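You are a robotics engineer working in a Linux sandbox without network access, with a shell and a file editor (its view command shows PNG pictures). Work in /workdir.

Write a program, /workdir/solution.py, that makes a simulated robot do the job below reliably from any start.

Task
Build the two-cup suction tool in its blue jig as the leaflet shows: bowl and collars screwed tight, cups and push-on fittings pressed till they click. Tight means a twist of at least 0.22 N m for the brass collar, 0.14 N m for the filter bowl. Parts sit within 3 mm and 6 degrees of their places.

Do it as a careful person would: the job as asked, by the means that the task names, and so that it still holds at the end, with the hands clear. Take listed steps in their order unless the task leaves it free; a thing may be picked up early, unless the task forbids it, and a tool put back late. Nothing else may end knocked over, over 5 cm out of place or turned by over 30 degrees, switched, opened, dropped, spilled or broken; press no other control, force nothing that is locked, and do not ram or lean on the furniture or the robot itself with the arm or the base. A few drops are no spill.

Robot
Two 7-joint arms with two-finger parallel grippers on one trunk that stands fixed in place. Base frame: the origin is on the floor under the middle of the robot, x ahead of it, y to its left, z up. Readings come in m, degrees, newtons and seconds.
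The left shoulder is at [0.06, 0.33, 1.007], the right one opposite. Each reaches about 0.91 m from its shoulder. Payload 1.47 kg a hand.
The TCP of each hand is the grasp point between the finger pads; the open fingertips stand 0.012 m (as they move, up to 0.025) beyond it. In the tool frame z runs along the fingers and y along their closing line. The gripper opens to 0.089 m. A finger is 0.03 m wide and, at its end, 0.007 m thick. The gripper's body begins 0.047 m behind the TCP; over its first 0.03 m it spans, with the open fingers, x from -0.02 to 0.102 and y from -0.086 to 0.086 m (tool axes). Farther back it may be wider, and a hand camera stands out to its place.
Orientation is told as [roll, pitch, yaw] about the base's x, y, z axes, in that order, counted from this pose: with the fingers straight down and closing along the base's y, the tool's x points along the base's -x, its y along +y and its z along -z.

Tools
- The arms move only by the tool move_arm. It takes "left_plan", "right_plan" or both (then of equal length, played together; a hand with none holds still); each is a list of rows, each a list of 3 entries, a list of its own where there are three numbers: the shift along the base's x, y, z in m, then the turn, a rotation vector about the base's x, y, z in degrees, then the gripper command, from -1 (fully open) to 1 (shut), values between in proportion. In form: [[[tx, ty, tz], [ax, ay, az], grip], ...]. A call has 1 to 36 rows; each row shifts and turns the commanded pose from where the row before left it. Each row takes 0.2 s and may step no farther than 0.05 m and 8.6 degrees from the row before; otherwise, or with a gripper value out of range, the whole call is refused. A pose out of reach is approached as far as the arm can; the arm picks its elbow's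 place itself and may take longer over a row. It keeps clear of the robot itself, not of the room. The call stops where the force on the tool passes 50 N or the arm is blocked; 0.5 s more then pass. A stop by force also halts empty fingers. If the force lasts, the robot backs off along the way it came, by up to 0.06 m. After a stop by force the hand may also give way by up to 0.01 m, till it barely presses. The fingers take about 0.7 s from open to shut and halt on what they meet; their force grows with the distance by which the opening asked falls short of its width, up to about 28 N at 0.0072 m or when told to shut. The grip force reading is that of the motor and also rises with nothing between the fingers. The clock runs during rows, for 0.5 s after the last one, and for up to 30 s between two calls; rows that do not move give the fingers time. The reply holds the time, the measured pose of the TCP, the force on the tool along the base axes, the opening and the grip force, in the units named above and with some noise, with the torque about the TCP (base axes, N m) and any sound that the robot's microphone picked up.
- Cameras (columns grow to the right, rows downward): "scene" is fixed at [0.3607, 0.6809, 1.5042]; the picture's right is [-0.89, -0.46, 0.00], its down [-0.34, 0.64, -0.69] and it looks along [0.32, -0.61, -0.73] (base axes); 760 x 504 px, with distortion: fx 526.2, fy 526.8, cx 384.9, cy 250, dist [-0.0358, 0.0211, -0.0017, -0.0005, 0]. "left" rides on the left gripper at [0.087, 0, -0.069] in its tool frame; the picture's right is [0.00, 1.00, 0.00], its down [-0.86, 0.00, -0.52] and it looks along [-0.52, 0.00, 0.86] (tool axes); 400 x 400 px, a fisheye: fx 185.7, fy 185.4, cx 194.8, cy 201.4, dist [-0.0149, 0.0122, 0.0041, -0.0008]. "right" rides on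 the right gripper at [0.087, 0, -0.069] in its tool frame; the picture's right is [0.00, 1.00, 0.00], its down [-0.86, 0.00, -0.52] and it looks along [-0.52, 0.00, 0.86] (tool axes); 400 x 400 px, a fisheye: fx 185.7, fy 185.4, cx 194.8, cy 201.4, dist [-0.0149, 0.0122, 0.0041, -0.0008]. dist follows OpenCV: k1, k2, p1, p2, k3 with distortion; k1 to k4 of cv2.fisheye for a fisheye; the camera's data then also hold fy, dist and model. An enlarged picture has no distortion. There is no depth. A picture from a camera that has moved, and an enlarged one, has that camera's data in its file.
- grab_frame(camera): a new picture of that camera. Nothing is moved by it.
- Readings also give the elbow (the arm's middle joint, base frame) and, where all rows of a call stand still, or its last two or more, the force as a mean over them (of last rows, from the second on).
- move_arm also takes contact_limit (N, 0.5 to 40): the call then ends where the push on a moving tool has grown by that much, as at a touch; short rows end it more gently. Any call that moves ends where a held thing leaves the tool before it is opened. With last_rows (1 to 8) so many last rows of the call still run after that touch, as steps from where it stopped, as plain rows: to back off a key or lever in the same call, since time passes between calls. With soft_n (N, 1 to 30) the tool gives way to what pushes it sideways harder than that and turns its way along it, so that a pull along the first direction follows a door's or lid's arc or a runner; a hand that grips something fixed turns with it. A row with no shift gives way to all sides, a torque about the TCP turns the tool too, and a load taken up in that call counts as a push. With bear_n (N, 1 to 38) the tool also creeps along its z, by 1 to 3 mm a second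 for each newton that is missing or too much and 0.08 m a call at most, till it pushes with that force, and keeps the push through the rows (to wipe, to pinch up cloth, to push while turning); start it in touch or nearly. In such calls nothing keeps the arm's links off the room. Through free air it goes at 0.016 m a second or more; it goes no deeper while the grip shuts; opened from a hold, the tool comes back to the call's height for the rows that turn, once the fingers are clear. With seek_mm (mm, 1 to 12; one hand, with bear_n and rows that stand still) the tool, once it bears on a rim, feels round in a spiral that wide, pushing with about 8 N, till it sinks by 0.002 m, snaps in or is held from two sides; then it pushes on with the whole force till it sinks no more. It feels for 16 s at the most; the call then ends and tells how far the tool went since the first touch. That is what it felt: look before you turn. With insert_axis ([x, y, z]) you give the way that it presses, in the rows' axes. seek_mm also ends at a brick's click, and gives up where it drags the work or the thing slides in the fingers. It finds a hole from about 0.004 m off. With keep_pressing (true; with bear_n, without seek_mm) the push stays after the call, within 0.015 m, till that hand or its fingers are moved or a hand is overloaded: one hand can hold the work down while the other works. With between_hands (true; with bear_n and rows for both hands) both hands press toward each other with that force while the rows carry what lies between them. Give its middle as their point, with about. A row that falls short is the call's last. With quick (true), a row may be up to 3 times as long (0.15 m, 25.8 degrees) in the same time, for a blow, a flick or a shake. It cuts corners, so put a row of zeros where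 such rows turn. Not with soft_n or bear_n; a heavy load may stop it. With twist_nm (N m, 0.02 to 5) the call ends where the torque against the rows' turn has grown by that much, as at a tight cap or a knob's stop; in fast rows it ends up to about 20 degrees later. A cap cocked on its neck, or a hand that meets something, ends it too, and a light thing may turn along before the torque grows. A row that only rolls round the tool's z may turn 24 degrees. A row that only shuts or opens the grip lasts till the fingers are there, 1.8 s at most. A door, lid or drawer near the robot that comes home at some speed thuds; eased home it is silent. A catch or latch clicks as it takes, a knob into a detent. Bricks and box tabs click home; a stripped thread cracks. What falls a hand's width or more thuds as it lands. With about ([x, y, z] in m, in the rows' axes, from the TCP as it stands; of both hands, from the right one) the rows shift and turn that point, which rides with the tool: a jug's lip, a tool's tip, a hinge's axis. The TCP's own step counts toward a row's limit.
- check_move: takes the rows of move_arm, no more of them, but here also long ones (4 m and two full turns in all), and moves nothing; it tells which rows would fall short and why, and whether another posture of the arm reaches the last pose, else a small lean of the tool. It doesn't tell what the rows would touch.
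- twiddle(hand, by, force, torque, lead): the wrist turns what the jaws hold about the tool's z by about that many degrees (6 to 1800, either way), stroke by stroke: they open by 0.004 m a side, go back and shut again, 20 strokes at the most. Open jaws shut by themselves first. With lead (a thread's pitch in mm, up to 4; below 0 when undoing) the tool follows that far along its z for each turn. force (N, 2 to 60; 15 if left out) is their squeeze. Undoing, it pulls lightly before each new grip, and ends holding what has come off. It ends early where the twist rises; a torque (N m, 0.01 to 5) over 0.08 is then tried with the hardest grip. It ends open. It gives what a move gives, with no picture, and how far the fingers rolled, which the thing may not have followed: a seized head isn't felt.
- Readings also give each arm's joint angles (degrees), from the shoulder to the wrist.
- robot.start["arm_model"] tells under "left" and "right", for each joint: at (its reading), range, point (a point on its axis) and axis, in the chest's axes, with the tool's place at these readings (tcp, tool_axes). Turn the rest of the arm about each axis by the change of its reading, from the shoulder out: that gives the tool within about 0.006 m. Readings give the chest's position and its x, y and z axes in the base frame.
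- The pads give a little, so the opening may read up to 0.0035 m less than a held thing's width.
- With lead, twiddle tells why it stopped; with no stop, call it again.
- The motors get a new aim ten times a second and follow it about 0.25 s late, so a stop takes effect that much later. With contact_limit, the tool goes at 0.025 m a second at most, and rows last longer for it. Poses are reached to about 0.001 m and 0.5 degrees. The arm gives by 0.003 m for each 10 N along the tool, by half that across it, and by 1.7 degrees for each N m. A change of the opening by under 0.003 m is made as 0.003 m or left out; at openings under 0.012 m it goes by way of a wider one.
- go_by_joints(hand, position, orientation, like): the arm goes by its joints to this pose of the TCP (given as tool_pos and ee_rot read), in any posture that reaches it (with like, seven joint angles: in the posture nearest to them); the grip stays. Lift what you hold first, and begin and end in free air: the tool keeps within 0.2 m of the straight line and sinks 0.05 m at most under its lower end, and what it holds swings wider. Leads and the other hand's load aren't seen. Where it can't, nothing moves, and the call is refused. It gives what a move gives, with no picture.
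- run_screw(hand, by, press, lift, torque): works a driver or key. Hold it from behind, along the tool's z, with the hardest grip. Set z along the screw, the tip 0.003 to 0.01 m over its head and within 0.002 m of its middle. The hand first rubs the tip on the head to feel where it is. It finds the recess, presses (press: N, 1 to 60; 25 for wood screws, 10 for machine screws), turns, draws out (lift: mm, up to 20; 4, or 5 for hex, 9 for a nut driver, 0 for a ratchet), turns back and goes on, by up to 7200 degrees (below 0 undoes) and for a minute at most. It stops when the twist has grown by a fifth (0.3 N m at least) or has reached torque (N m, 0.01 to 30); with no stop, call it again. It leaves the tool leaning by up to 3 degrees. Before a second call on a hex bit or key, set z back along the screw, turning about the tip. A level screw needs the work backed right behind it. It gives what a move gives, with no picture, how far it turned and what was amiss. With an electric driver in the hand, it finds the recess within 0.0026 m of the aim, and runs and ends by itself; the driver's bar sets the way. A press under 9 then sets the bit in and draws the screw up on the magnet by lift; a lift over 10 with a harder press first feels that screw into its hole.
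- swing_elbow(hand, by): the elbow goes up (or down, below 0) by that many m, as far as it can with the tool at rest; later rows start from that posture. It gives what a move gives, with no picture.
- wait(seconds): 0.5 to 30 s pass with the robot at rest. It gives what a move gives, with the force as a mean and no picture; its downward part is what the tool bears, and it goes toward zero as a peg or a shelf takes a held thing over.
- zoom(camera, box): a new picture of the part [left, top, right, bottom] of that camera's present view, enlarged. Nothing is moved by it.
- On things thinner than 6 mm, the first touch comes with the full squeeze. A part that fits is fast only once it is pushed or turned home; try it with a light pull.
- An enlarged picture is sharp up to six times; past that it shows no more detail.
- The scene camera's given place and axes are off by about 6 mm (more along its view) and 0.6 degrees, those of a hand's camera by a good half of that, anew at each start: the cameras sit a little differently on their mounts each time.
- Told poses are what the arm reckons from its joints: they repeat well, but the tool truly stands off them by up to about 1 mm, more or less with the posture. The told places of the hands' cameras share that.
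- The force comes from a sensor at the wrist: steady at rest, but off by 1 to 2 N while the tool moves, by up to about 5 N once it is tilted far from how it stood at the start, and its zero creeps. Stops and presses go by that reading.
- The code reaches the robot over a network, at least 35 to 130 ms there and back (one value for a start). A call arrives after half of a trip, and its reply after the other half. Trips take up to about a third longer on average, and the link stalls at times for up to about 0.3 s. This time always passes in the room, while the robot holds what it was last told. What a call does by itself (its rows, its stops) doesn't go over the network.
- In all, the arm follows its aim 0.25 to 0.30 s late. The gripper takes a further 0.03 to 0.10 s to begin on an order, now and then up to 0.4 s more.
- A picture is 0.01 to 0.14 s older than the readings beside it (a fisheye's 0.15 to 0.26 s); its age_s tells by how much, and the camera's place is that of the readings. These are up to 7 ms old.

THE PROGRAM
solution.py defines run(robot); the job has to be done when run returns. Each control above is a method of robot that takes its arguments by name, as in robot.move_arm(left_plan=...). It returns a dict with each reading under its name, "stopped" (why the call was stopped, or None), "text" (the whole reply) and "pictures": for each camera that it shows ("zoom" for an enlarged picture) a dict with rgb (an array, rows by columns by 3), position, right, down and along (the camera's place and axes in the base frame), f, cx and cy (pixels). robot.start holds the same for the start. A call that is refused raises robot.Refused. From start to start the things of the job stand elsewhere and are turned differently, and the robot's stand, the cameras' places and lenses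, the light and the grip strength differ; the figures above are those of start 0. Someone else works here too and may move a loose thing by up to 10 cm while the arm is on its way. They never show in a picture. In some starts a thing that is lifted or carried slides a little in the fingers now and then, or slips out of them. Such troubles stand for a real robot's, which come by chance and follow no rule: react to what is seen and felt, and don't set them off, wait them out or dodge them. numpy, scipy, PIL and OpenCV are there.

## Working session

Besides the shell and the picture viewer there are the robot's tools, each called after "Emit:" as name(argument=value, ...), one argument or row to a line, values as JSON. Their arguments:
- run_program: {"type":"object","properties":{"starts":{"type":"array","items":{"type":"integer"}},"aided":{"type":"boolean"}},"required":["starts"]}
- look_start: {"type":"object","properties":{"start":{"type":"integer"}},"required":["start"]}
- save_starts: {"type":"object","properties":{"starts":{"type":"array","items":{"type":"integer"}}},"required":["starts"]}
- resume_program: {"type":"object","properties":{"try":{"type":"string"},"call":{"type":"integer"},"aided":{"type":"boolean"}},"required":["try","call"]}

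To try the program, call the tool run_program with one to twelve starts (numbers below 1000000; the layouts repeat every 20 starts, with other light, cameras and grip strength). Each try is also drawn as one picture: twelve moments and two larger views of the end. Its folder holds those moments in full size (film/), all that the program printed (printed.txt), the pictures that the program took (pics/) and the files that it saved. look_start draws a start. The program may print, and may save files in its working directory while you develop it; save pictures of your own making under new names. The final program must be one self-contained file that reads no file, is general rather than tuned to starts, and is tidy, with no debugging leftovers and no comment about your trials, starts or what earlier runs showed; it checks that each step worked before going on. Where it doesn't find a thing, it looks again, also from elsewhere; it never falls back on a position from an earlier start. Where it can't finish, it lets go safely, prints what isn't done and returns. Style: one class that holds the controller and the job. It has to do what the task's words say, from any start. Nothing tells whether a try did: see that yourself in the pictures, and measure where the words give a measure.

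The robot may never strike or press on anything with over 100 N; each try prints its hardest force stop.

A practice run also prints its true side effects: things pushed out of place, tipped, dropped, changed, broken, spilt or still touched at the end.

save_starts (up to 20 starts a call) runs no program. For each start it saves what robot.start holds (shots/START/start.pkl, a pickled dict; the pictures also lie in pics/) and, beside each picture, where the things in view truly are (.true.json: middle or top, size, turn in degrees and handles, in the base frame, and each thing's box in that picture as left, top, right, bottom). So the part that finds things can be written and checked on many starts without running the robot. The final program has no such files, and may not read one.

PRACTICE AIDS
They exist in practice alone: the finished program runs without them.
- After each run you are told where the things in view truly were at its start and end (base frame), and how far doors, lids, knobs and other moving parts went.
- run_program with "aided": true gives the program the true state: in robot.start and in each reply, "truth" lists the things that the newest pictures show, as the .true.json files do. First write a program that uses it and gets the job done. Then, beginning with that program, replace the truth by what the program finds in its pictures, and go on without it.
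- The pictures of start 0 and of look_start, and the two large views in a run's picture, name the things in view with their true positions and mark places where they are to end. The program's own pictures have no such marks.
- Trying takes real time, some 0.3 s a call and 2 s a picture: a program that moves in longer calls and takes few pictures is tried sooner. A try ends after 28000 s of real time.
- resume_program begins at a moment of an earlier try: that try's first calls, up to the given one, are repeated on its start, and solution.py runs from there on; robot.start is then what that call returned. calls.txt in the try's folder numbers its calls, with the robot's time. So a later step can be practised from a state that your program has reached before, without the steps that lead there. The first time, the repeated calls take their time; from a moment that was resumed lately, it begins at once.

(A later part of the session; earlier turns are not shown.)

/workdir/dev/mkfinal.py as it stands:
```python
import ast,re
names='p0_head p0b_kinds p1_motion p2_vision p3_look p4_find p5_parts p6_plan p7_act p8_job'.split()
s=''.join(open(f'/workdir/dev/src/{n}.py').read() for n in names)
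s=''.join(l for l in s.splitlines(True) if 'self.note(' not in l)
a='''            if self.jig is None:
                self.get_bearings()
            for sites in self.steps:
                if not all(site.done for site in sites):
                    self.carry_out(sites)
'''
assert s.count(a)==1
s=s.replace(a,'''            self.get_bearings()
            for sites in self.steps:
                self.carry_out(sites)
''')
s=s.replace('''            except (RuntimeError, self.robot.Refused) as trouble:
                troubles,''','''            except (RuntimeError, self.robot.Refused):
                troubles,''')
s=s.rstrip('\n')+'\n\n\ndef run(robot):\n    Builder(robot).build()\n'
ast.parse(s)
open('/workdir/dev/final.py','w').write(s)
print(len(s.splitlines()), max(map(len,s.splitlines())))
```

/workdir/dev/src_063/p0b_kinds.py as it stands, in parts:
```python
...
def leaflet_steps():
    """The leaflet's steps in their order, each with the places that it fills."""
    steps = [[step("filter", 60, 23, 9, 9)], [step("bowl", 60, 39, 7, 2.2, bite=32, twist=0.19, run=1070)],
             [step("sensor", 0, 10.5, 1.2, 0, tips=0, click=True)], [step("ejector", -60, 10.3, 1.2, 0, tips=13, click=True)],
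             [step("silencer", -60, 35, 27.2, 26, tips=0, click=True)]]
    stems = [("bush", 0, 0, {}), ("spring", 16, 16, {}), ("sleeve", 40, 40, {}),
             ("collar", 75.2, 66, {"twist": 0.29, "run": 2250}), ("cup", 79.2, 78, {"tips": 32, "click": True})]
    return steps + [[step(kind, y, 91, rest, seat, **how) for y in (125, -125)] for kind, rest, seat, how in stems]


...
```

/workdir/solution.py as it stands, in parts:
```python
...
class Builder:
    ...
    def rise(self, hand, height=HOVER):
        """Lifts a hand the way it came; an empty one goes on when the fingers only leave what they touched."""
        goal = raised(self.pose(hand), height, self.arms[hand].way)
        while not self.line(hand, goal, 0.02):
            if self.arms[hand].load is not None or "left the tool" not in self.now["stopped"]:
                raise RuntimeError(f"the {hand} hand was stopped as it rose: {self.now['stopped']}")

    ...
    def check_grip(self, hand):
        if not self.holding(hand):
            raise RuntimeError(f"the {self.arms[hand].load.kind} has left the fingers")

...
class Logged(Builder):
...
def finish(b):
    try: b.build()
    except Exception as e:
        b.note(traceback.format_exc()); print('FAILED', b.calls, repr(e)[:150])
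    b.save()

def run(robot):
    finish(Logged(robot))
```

```bash
cd /workdir; cat > dev/t74.py <<'E'
import glob,re,sys,os
for pat in sys.argv[1:]:
  rows=[]
  for r in sorted(glob.glob(f'/workdir/runs/{pat}_*')):
    if not os.path.exists(r+'/notes.txt'): continue
    lines=open(r+'/notes.txt').read().splitlines()
    k=[i for i,l in enumerate(lines) if ' advance cup' in l]
    for a,b in zip(k,k[1:]+[len(lines)]):
        seg=lines[a:b]
        if any(' move ' in l for l in seg): continue
        bears=[l for l in seg if ' bear ' in l]
        if not bears: continue
        nums=[[float(x) for x in re.findall(r'-?\d+\.\d*',l)] for l in bears]
        ok=any('snap' in l for l in seg)
        s=[l for l in seg if ' sink ' in l]; s0=float(s[-1].split()[4]) if s else 0
        rows.append((r[-12:],ok,round(s0+nums[-1][2],1),round(max(n[5] for n in nums))))
  print(pat,len(rows),'fails',[r for r in rows if not r[1]]); print([(r[2],r[3]) for r in rows if r[1]])
E
python3 dev/t74.py 040 041 042 043 048 057 064; for r in 040 041 042 043 048; do grep -ho '"tips": [0-9]*, "click": True' runs/${r}_*/solution.py | sort | uniq -c; done
```

```text
040 0 fails []
[]
041 0 fails []
[]
042 21 fails []
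[(-0.6, 21), (0.0, 25), (-0.5, 26), (-1.4, 34), (-0.4, 29), (-0.6, 33), (-0.9, 31), (-0.1, 33), (0.4, 16), (0.6, 11), (-30.4, 29), (-0.4, 22), (-0.1, 16), (-0.0, 20), (-0.4, 29), (-0.8, 30), (-0.5, 24), (-1.2, 31), (0.2, 19), (-0.1, 18), (-1.0, 27)]
043 24 fails [('/043_start72', False, 0.8, 30), ('/043_start75', False, -4.4, 30)]
[(-0.3, 17), (-0.1, 23), (0.6, 26), (0.6, 33), (-1.0, 31), (0.3, 21), (-1.0, 20), (-0.6, 20), (-0.7, 28), (-0.1, 31), (0.3, 26), (0.1, 11), (-0.5, 18), (-1.0, 34), (-0.2, 27), (0.5, 28), (-0.5, 19), (0.8, 23), (0.1, 31), (2.0, 32), (0.3, 21), (0.1, 28)]
048 16 fails [('/048_start89', False, -3.3, 29)]
[(0.6, 29), (0.3, 28), (-1.7, 29), (0.3, 30), (-0.2, 18), (-0.3, 21), (0.5, 30), (-1.1, 17), (-0.6, 17), (-1.1, 22), (-0.7, 19), (0.3, 26), (0.7, 23), (0.5, 15), (0.1, 15)]
057 21 fails [('057_start109', False, -4.3, 29)]
[(0.1, 18), (-3.9, 21), (-11.4, 25), (-9.6, 13), (-2.0, 18), (-2.1, 31), (-3.1, 20), (-3.6, 21), (-4.0, 25), (-4.6, 33), (0.3, 17), (-0.1, 17), (-0.2, 31), (-3.1, 14), (-2.8, 12), (-3.8, 27), (-0.2, 32), (-3.7, 12), (-12.7, 24), (-0.5, 18)]
064 27 fails [('064_start113', False, -17.6, 32), ('064_start117', False, -12.6, 29), ('064_start117', False, -4.7, 29)]
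[(-2.3, 13), (-12.5, 25), (-4.2, 20), (-3.8, 25), (-4.9, 24), (1.2, 26), (-4.1, 13), (-11.2, 27), (-3.3, 13), (0.1, 20), (-4.1, 21), (-2.6, 13), (-0.4, 30), (-3.4, 23), (-0.2, 18), (-11.3, 17), (0.3, 21), (-4.0, 25), (0.2, 18), (-11.8, 23), (-10.7, 28), (-8.8, 16), (-3.2, 12), (-4.1, 31)]
      1 "tips": 44, "click": True
      1 "tips": 44, "click": True
     12 "tips": 44, "click": True
     12 "tips": 44, "click": True
     10 "tips": 44, "click": True
```

```bash
cd /workdir; sed -i 's/"tips": 32, "click"/"tips": 39, "click"/' dev/src/p0b_kinds.py; cat > dev/t75.py <<'E'
import glob,re,os,numpy as np
rows=[];n=0
for r in sorted(glob.glob('/workdir/runs/0[3-9]*')):
    if not os.path.exists(r+'/notes.txt') or not os.path.exists(r+'/solution.py'): continue
    src=open(r+'/solution.py').read(); tail=src[src.rindex('def run(robot)'):]
    if 'finish(Logged(robot))' not in tail: continue
    n+=1
    lines=open(r+'/notes.txt').read().splitlines()
    for i,l in enumerate(lines):
        if 'TROUBLE' in l and ('left the tool' in l or 'has left the fingers' in l):
            h=[x for x in lines[i:i+6] if ' HUNT ' in x]; d=[x for x in lines[i:i+40] if ' HUNTED ' in x]
            if not h or not d: continue
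            p=np.array([float(x) for x in re.findall(r'-?\d+\.\d*',h[0])]); kind=h[0].split()[3]
            if len(p)<3: continue
            T=eval(d[0].split(None,4)[4]); 
            lost=any(t[0][2]<0.5 for t in T)
            ds=[np.linalg.norm(np.array(t[0][:2])-p[:2]) for t in T if t[0][2]<0.8]
            rows.append((round(p[2]-0.74,3),kind,round(min(ds),2) if ds else None,lost,r[-12:]))
print(n,len(rows))
for r in sorted(rows,key=lambda r:r[0]): print(*r)
E
python3 dev/t75.py
```

```text
48 24
0.049 ejector 0.03 False /043_start76
0.049 bowl 0.05 False 057_start107
0.051 bowl None False /043_start71
0.051 bush 0.01 False 064_start114
0.051 cup 0.07 False 064_start114
0.052 silencer 0.01 False 057_start104
0.052 cup 0.0 False 064_start117
0.052 ejector 0.0 False 064_start119
0.053 spring 0.07 False /042_start67
0.056 ejector 0.03 False 057_start109
0.056 sleeve 0.13 False 064_start115
0.06 spring 0.02 False /042_start33
0.062 bush 0.04 False /042_start33
0.063 sensor 0.02 False /042_start65
0.064 ejector 0.0 False /042_start66
0.077 bush 0.06 False 057_start104
0.099 spring 0.1 False /043_start77
0.105 collar 0.02 False /043_start76
0.113 bowl 0.0 False /043_start82
0.127 sensor 0.03 False 057_start104
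0.13 bush 0.04 False /042_start60
0.193 cup 0.07 False /042_start65
0.194 spring 0.01 False 057_start100
0.197 sleeve 0.38 True 057_start101
```

```bash
cd /workdir; grep -l "FAILED" runs/*/printed.txt | while read f; do echo $f $(grep FAILED $f | cut -c1-150); done | tail -30; grep -c "Warning" runs/06*/printed.txt runs/057*/printed.txt | grep -v ":0"
```

```text
runs/017_start0/printed.txt FAILED 655 RuntimeError('no hand can take the silencer')
runs/017_start3/printed.txt FAILED 1289 RuntimeError('the fingers did not close on the bowl')
runs/017_start9/printed.txt FAILED 1363 RuntimeError('the fingers did not close on the bowl')
runs/019_start10/printed.txt FAILED 526 RuntimeError('no loose bowl is to be seen')
runs/019_start11/printed.txt FAILED 303 RuntimeError('the right arm has no clear way')
runs/019_start13/printed.txt FAILED 396 RuntimeError('the sensor keeps getting away')
runs/019_start14/printed.txt FAILED 215 RuntimeError('the right arm has no clear way')
runs/019_start16/printed.txt FAILED 409 RuntimeError('the ejector keeps getting away')
runs/019_start18/printed.txt FAILED 668 RuntimeError('the silencer did not click')
runs/019_start19/printed.txt FAILED 94 RuntimeError('no hand can take the bowl')
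runs/019_start5/printed.txt FAILED 1036 RuntimeError('the fingers did not close on the cup')
runs/019_start7/printed.txt FAILED 129 RuntimeError('the right arm has no clear way')
runs/024_start5/printed.txt FAILED 1052 RuntimeError('the cup did not click')
runs/026_start0/printed.txt FAILED 339 RuntimeError('the right arm has no clear way')
runs/026_start1/printed.txt FAILED 546 RuntimeError('no loose bowl is to be seen')
runs/026_start15/printed.txt FAILED 604 RuntimeError('no hand can take the sleeve')
runs/026_start6/printed.txt FAILED 415 RuntimeError('the ejector keeps getting away')
```

View /workdir/start0/pics/000_scene.png

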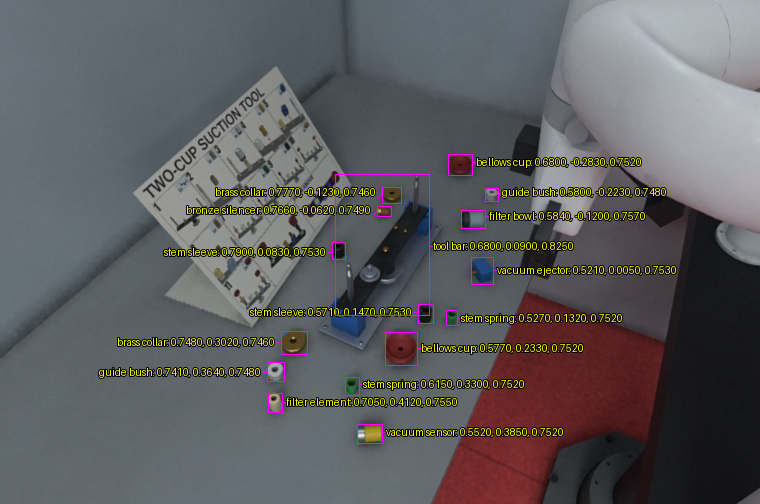

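```bash
cd /workdir; ls dev/*.png | head -40; ls runs/001*/pics runs/002*/pics runs/003*/pics 2>/dev/null | head -50
```

```text
dev/leaflet.png
dev/m.png
dev/m1.png
dev/m2.png
dev/scenes0.png
dev/scenes1.png
runs/002_start0/pics:
000_left.json
000_left.png
000_right.json
000_right.png
000_scene.json
000_scene.png
001_zoom.json
001_zoom.png
002_zoom.json
002_zoom.png
003_zoom.json
003_zoom.png
004_zoom.json
004_zoom.png
005_zoom.json
005_zoom.png
006_zoom.json
006_zoom.png
007_zoom.json
007_zoom.png
008_zoom.json
008_zoom.png

runs/003_start2/pics:
000_left.json
000_left.png
000_right.json
000_right.png
000_scene.json
000_scene.png
```

View /workdir/dev/leaflet.png

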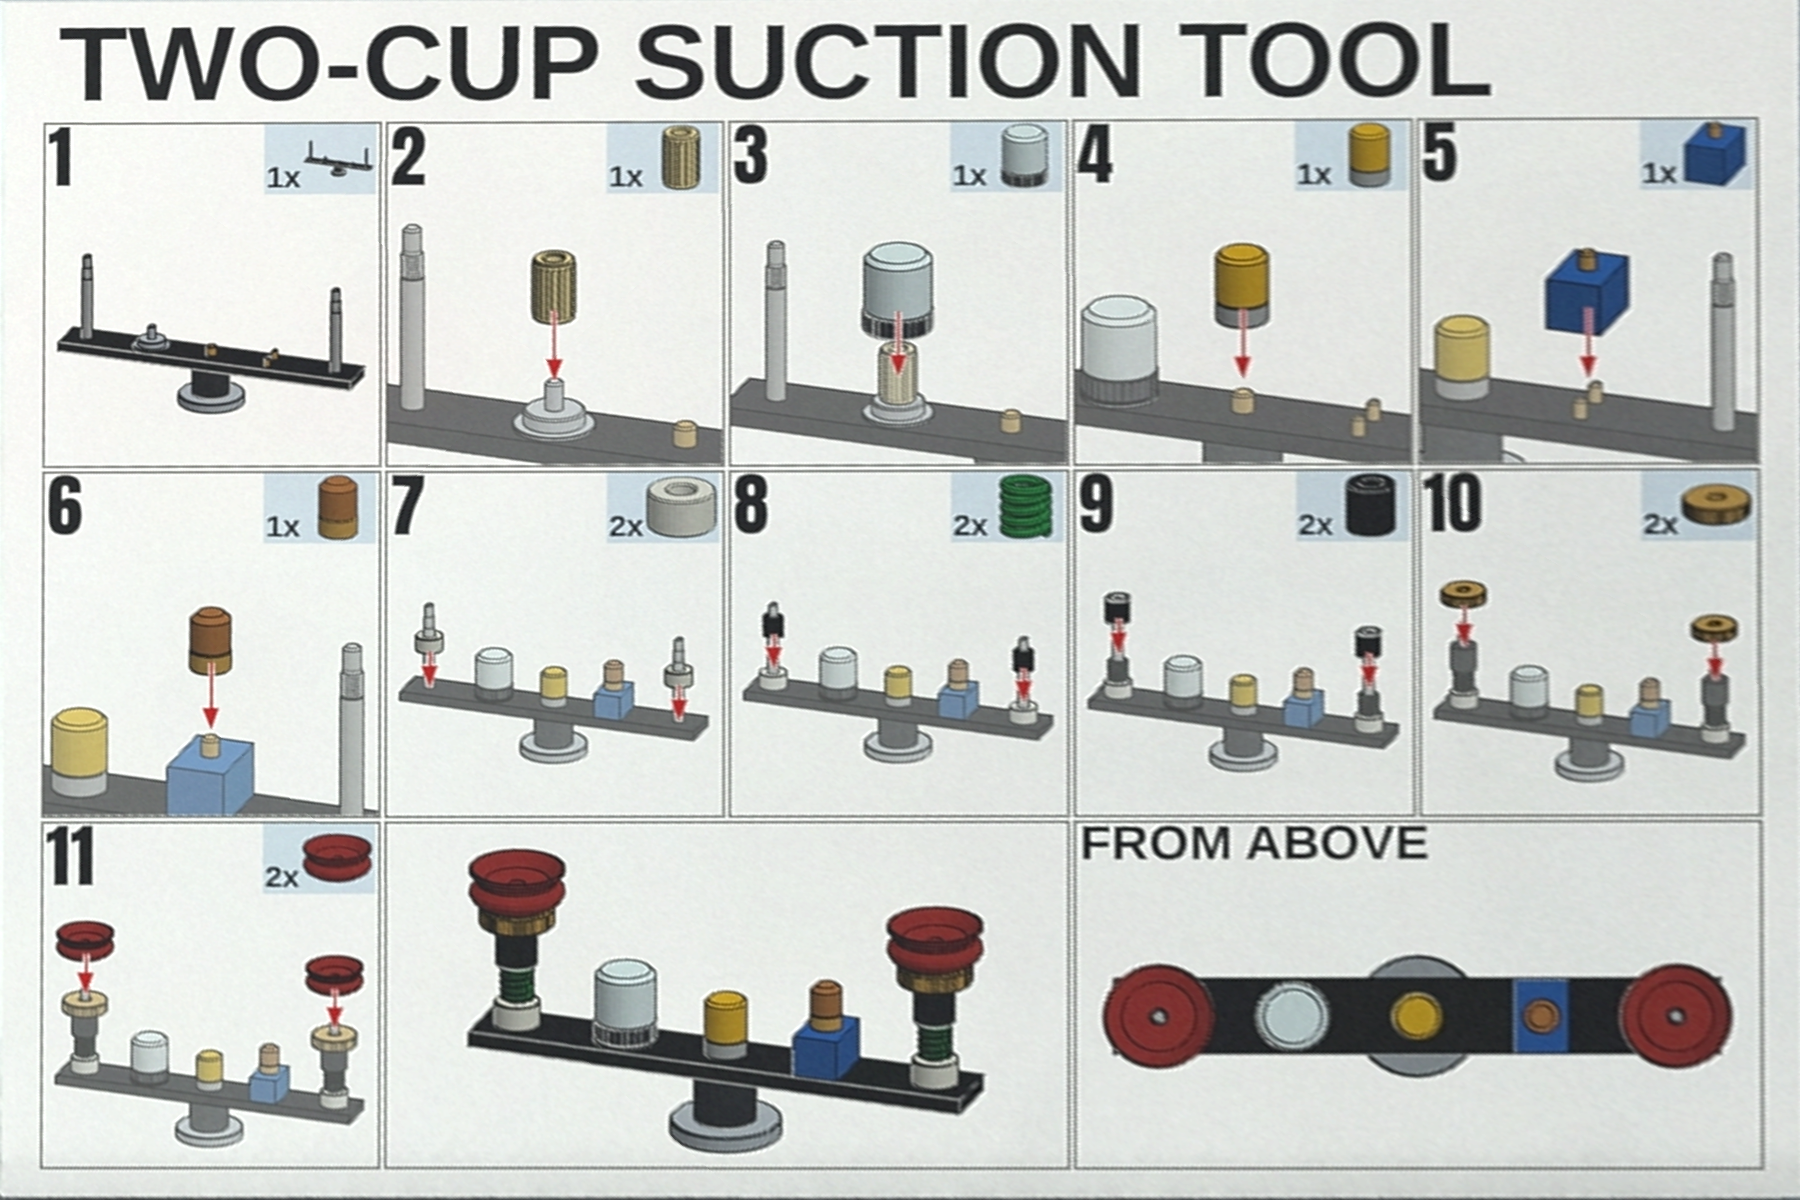

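```bash
cd /workdir/dev; python3 mkfinal.py; cat > lint.py <<'E'
import ast,re,collections
s=open('final.py').read(); t=ast.parse(s)
names=collections.Counter()
for n in ast.walk(t):
    if isinstance(n,ast.Name) and isinstance(n.ctx,ast.Load): names[n.id]+=1
    if isinstance(n,ast.Attribute) and isinstance(n.ctx,ast.Load): names[n.attr]+=1
for n in ast.walk(t):
    if isinstance(n,ast.FunctionDef):
        if not names[n.name] and n.name not in('run','__init__'): print('unused def',n.name)
        loads={m.id for m in ast.walk(n) if isinstance(m,ast.Name) and isinstance(m.ctx,ast.Load)}
        stores={m.id for m in ast.walk(n) if isinstance(m,ast.Name) and isinstance(m.ctx,ast.Store)}|{a.arg for a in n.args.args}
        for v in stores-loads-{'_','self'}: print('unused local',n.name,v)
for n in t.body:
    if isinstance(n,ast.Assign):
        for m in ast.walk(n.targets[0]):
            if isinstance(m,ast.Name) and not names[m.id]: print('unused const',m.id)
    if isinstance(n,(ast.Import,ast.ImportFrom)):
        for a in n.names:
            if not names[a.asname or a.name]: print('unused import',a.name)
for n in ast.walk(t):
    if isinstance(n,ast.Attribute) and isinstance(n.ctx,ast.Store) and not names[n.attr]: print('unused attr',n.attr,n.lineno)
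    if isinstance(n,ast.Call) and getattr(n.func,'id','')=='Record':
        for k in n.keywords:
            if k.arg and not names[k.arg] and f'"{k.arg}"' not in s: print('unused field',k.arg,n.lineno)
print(collections.Counter(min(len(l)//10*10,140) for l in s.splitlines() if len(l)>100))
print('no docstring:',[n.name for c in t.body for n in ([c] if isinstance(c,ast.FunctionDef) else c.body if isinstance(c,ast.ClassDef) else []) if isinstance(n,ast.FunctionDef) and not ast.get_docstring(n)])
E
python3 lint.py; python3 -c "import black" ; which ruff yapf autopep8; awk 'length>120' final.py | wc -l
```

```text
2194 140
Counter({100: 106, 110: 75, 120: 35, 130: 12, 140: 1})
no docstring: ['heading', 'unit', 'wrap', 'raised', 'top_of', 'pixels', 'grid', 'middle', 'solids_of', 'slimmest', 'upright', 'on_round_end', 'leans', 'in_room', '__init__', 'describe_arm', 'call', 'joints', 'width', 'rows', 'line', 'grip', 'mounted', 'cargo', 'ways', 'corrected', 'square', 'on_table', 'holding', 'check_grip', 'let_go', 'run']
48Traceback (most recent call last):
  File "<string>", line 1, in <module>
    import black
ModuleNotFoundError: No module named 'black'
which: no ruff in (/usr/local/sbin:/usr/local/bin:/usr/sbin:/usr/bin:/sbin:/bin)
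which: no yapf in (/usr/local/sbin:/usr/local/bin:/usr/sbin:/usr/bin:/sbin:/bin)
which: no autopep8 in (/usr/local/sbin:/usr/local/bin:/usr/sbin:/usr/bin:/sbin:/bin)
```

```bash
cd /workdir/dev/src; grep -n '.\{121,\}' p*.py | grep -v "self.note("
```

```text
p0b_kinds.py:22:                     "round": hull[0].round, "either_way": False, "mark": look[0].paint, "squeeze": 0.01, "give": 0.001, **traits})
p0b_kinds.py:36:STAND = [box((-44, 44), (-169, 169), (-66, -58), "steel"), drum(31.5, (-52, -44), "steel"), drum(18, (-44, -10), "black")]
p0b_kinds.py:46:    "bowl": part([drum(17.2, (0, 12), "dark")] + stack("clear", 17, 12, 44, 0, 3) + bore(15.2, 0), [drum(17.5, (0, 44))]),
p0b_kinds.py:47:    "sensor": part([drum(12, (0, 10), "steel")] + stack("yellow", 12, 10, 36, 0, 2) + bore(5, 0), [drum(12, (0, 36))], mark="yellow"),
p0b_kinds.py:48:    "silencer": part([drum(9, (0, 8.3), "brass")] + stack("orange", 9, 8.3, 28, 0, 3) + bore(4, 0), [drum(9, (0, 28))], mark="orange"),
p0b_kinds.py:49:    "ejector": part([box((-19, 19), (-13, 13), (0, 26), "blue"), drum(4, (26, 35), "brass")] + bore(3, 0, x=-10) + bore(3, 0, x=10),
p0b_kinds.py:51:    "cup": part([drum(27, (7.3, 8.3), "red"), drum(18.7, (0, 7.8), "red"), drum(22, (7.8, 23.5), "red"), drum(27, (23, 24), "red"),
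p0b_kinds.py:52:                 drum(25.4, (24, 24), "inner"), drum(18, (16.1, 16.1), "inner"), drum(4.2, (14.2, 14.2), "inner")] + bore(4.3, 0),
p0b_kinds.py:55:SHEET = [box((-1, 1), (-210, 210), (0, 297), axes=turn([0, lean, 0]), origin=(x, 0, 0)) for x, lean in ((0, 30), (297, -30))]
p0b_kinds.py:57:COUNTS = {"filter": 1, "bowl": 1, "sensor": 1, "ejector": 1, "silencer": 1, "bush": 2, "spring": 2, "sleeve": 2, "collar": 2, "cup": 2}
p0b_kinds.py:74:             [step("sensor", 0, 10.5, 1.2, 0, tips=0, click=True)], [step("ejector", -60, 10.3, 1.2, 0, tips=13, click=True)],
p0b_kinds.py:224:    length, width = (2 * (block.half[0] if standing else np.abs(way @ block.axes) @ block.half) for way in (ahead, across))
p0b_kinds.py:239:    pose[:3] = block.centre + side * (forward - tip * sine) * ahead + (low - height / 2 + PAD * sine + tip * cosine) * UP
p1_motion.py:68:        return np.array([self.now[hand + "_force"], self.now[hand + "_moment"]]) - self.arms[hand].tare @ self.tool(hand)[1].T
p1_motion.py:192:        return Record(kind=site.kind, position=self.jig.position + self.jig.axes @ (0, site.along, foot), axes=self.jig.axes)
p1_motion.py:360:        if (z < self.table.z + (0.29 if self.jig else 0.24) or x > 0.65) and not self.run_to(hand, arm.rest, must=False):
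p2_vision.py:10:                      fingers=placed(hand_solids(self.width(hand))[5:] + hand_solids(0)[:1], *self.tool(hand), 1.5 * MM))
p3_look.py:47:        for bearings, lean in (((20, 35, 50), -20), ((100, 120, 140), 10), ((170, 190, 210), 35), ((310, 325, 340), -20)):
p3_look.py:53:                    ends = np.array([[x, y * side, z] for x, y, z in ((-30, 0, 0), (30, 0, 0), (-30, 158, 0), (30, 158, 0), (0, 135, 100))])
p4_find.py:49:                best, found = scores.max(), Record(kind="leaflet", position=self.jig.position + places[scores.argmax()], axes=axes)
p5_parts.py:14:        table = self.on_table(points, 0.004) & ~cover(view, solids_of(self.leaflet, margin=0.007) if self.leaflet else [])
p5_parts.py:19:        view.plain, view.scale = view.clear & table, view.f * MM / ((points[bare].mean(0) - view.position) @ view.axes[:, 2])
p5_parts.py:48:        logs.update(steel=np.maximum(logs["steel"], logs["white"]), yellow=np.maximum(logs["yellow"], logs.pop("ochre")))
p5_parts.py:55:        scale = np.linalg.norm(pixels(view, on_level(view, centre, view.level + 0.012) + MM * np.eye(3)) - centre, axis=1).max()
p5_parts.py:65:                cv2.fillConvexPoly(labels, np.round(16 * corners).astype(np.int32), paints.index(solid.paint) + 1, shift=4)
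p5_parts.py:93:        pivot, axes, edge = middle(body), turn(turns[best[0], 3:]) @ axes, self.edges(view, solids_of(body, "look"), others)
p5_parts.py:106:                body.merit, body.quality = score + 5 * length * (body.share - 0.7), body.share * np.clip(2 * fill + 0.3, 0, 1)
p5_parts.py:115:                        if body.share > 0.6 and leans(body) and self.gap(self.cargo(body)[None], props, 0.01)[0] < 0.003]
p5_parts.py:128:            points += [middle(old) for old in self.loose if old.kind == kind and self.share_on(view, view.plain, old) > 0.6
p5_parts.py:136:                body.quality *= self.share_on(view, view.clear, body) ** 2 * min(4 * self.share_on(view, view.plain, body), 1)
p5_parts.py:169:            elif self.on_bench(old) and self.share_on(view, view.plain, old) > 0.6 and self.match(view, old, 3)[1] < 0.05:
p6_plan.py:12:        alike = [(np.abs(poses - pose) < (0.06, 0.06, 1, 25, 12)).all(1) for other, pose in self.shunned if other == hand]
p6_plan.py:28:        pads, rest = (self.clearance(poses, points[which], without).min() for which in (points[:, 2] > -0.02, points[:, 2] <= -0.02))
p6_plan.py:72:                    option.cost += bool(option.offset[0]) + 2 * option.offset[1] + (option.offset == BY_CORNER) + abs(option.skew) / 6
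p6_plan.py:94:            costs[drop] = 60 * drop + max(self.crowding(option.pose, width + spare, [site], heights) for spare in (0, 0.012))
p6_plan.py:143:            trials = [(index, yaw) for index, (point, _) in enumerate(spots) for yaw in self.yaws(grasp.hand, point, spacing=20)]
p6_plan.py:184:            if room.min() >= min(room[0], 0.002) - 0.0005 and room[-1] > 0.001 and self.on_table(middle(part) + way, 0.05):
p6_plan.py:191:            return cost if np.isfinite(cost) and all(np.isfinite(self.crowding(p, 0, [part], (0,))) for p in poses) else np.inf
p6_plan.py:199:                costs = np.maximum(self.strain(hand, poses), self.strain(hand, ends)) + np.tile((0, 1, 3), len(poses) // 3)
p6_plan.py:201:                touches += [Record(hand=hand, pose=pose, end=end, cost=cost) for pose, end, cost in zip(poses, ends, costs)]
p6_plan.py:270:                               + abs(pose[3] - self.pose(hand)[3]) / 400) for pose, strain in zip(poses, self.strain(hand, poses))]
p7_act.py:120:        return np.vstack([skin(s, 0.02) for s in solids_of(in_room(self.arms[hand].load, *self.tool(hand)), margin=0.01)])
p7_act.py:201:            solids = solids_of(in_room(load, pose[:3], axes), margin=0.002) + placed(hand_solids(self.width(hand))[5:], pose[:3], axes)
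p7_act.py:202:            seen = not hidden(skin(pin, 0.007), eye, solids).any() and unit(pin.centre - eye) @ axes @ CAMERA_AXES[:, 2] > 0.7
p7_act.py:211:        self.check_bar(self.zoom(hand, np.vstack([self.square(pin.centre, 0.025), self.square(pin.centre - 0.02 * UP, 0.025)])))
p7_act.py:358:                found.append((share - 0.04 * np.linalg.norm(change[:2]) - 0.15 * (level > site.foot), level + change[2] * MM))
p8_job.py:127:            site = next((site for later in self.steps for site in later if site.kind == part.kind and not site.done), None)
p8_job.py:244:        for action in [lambda: self.free_hands(self.steps[0][0])] * 2 + [lambda hand=hand: self.park(hand) for hand in HANDS]:
```

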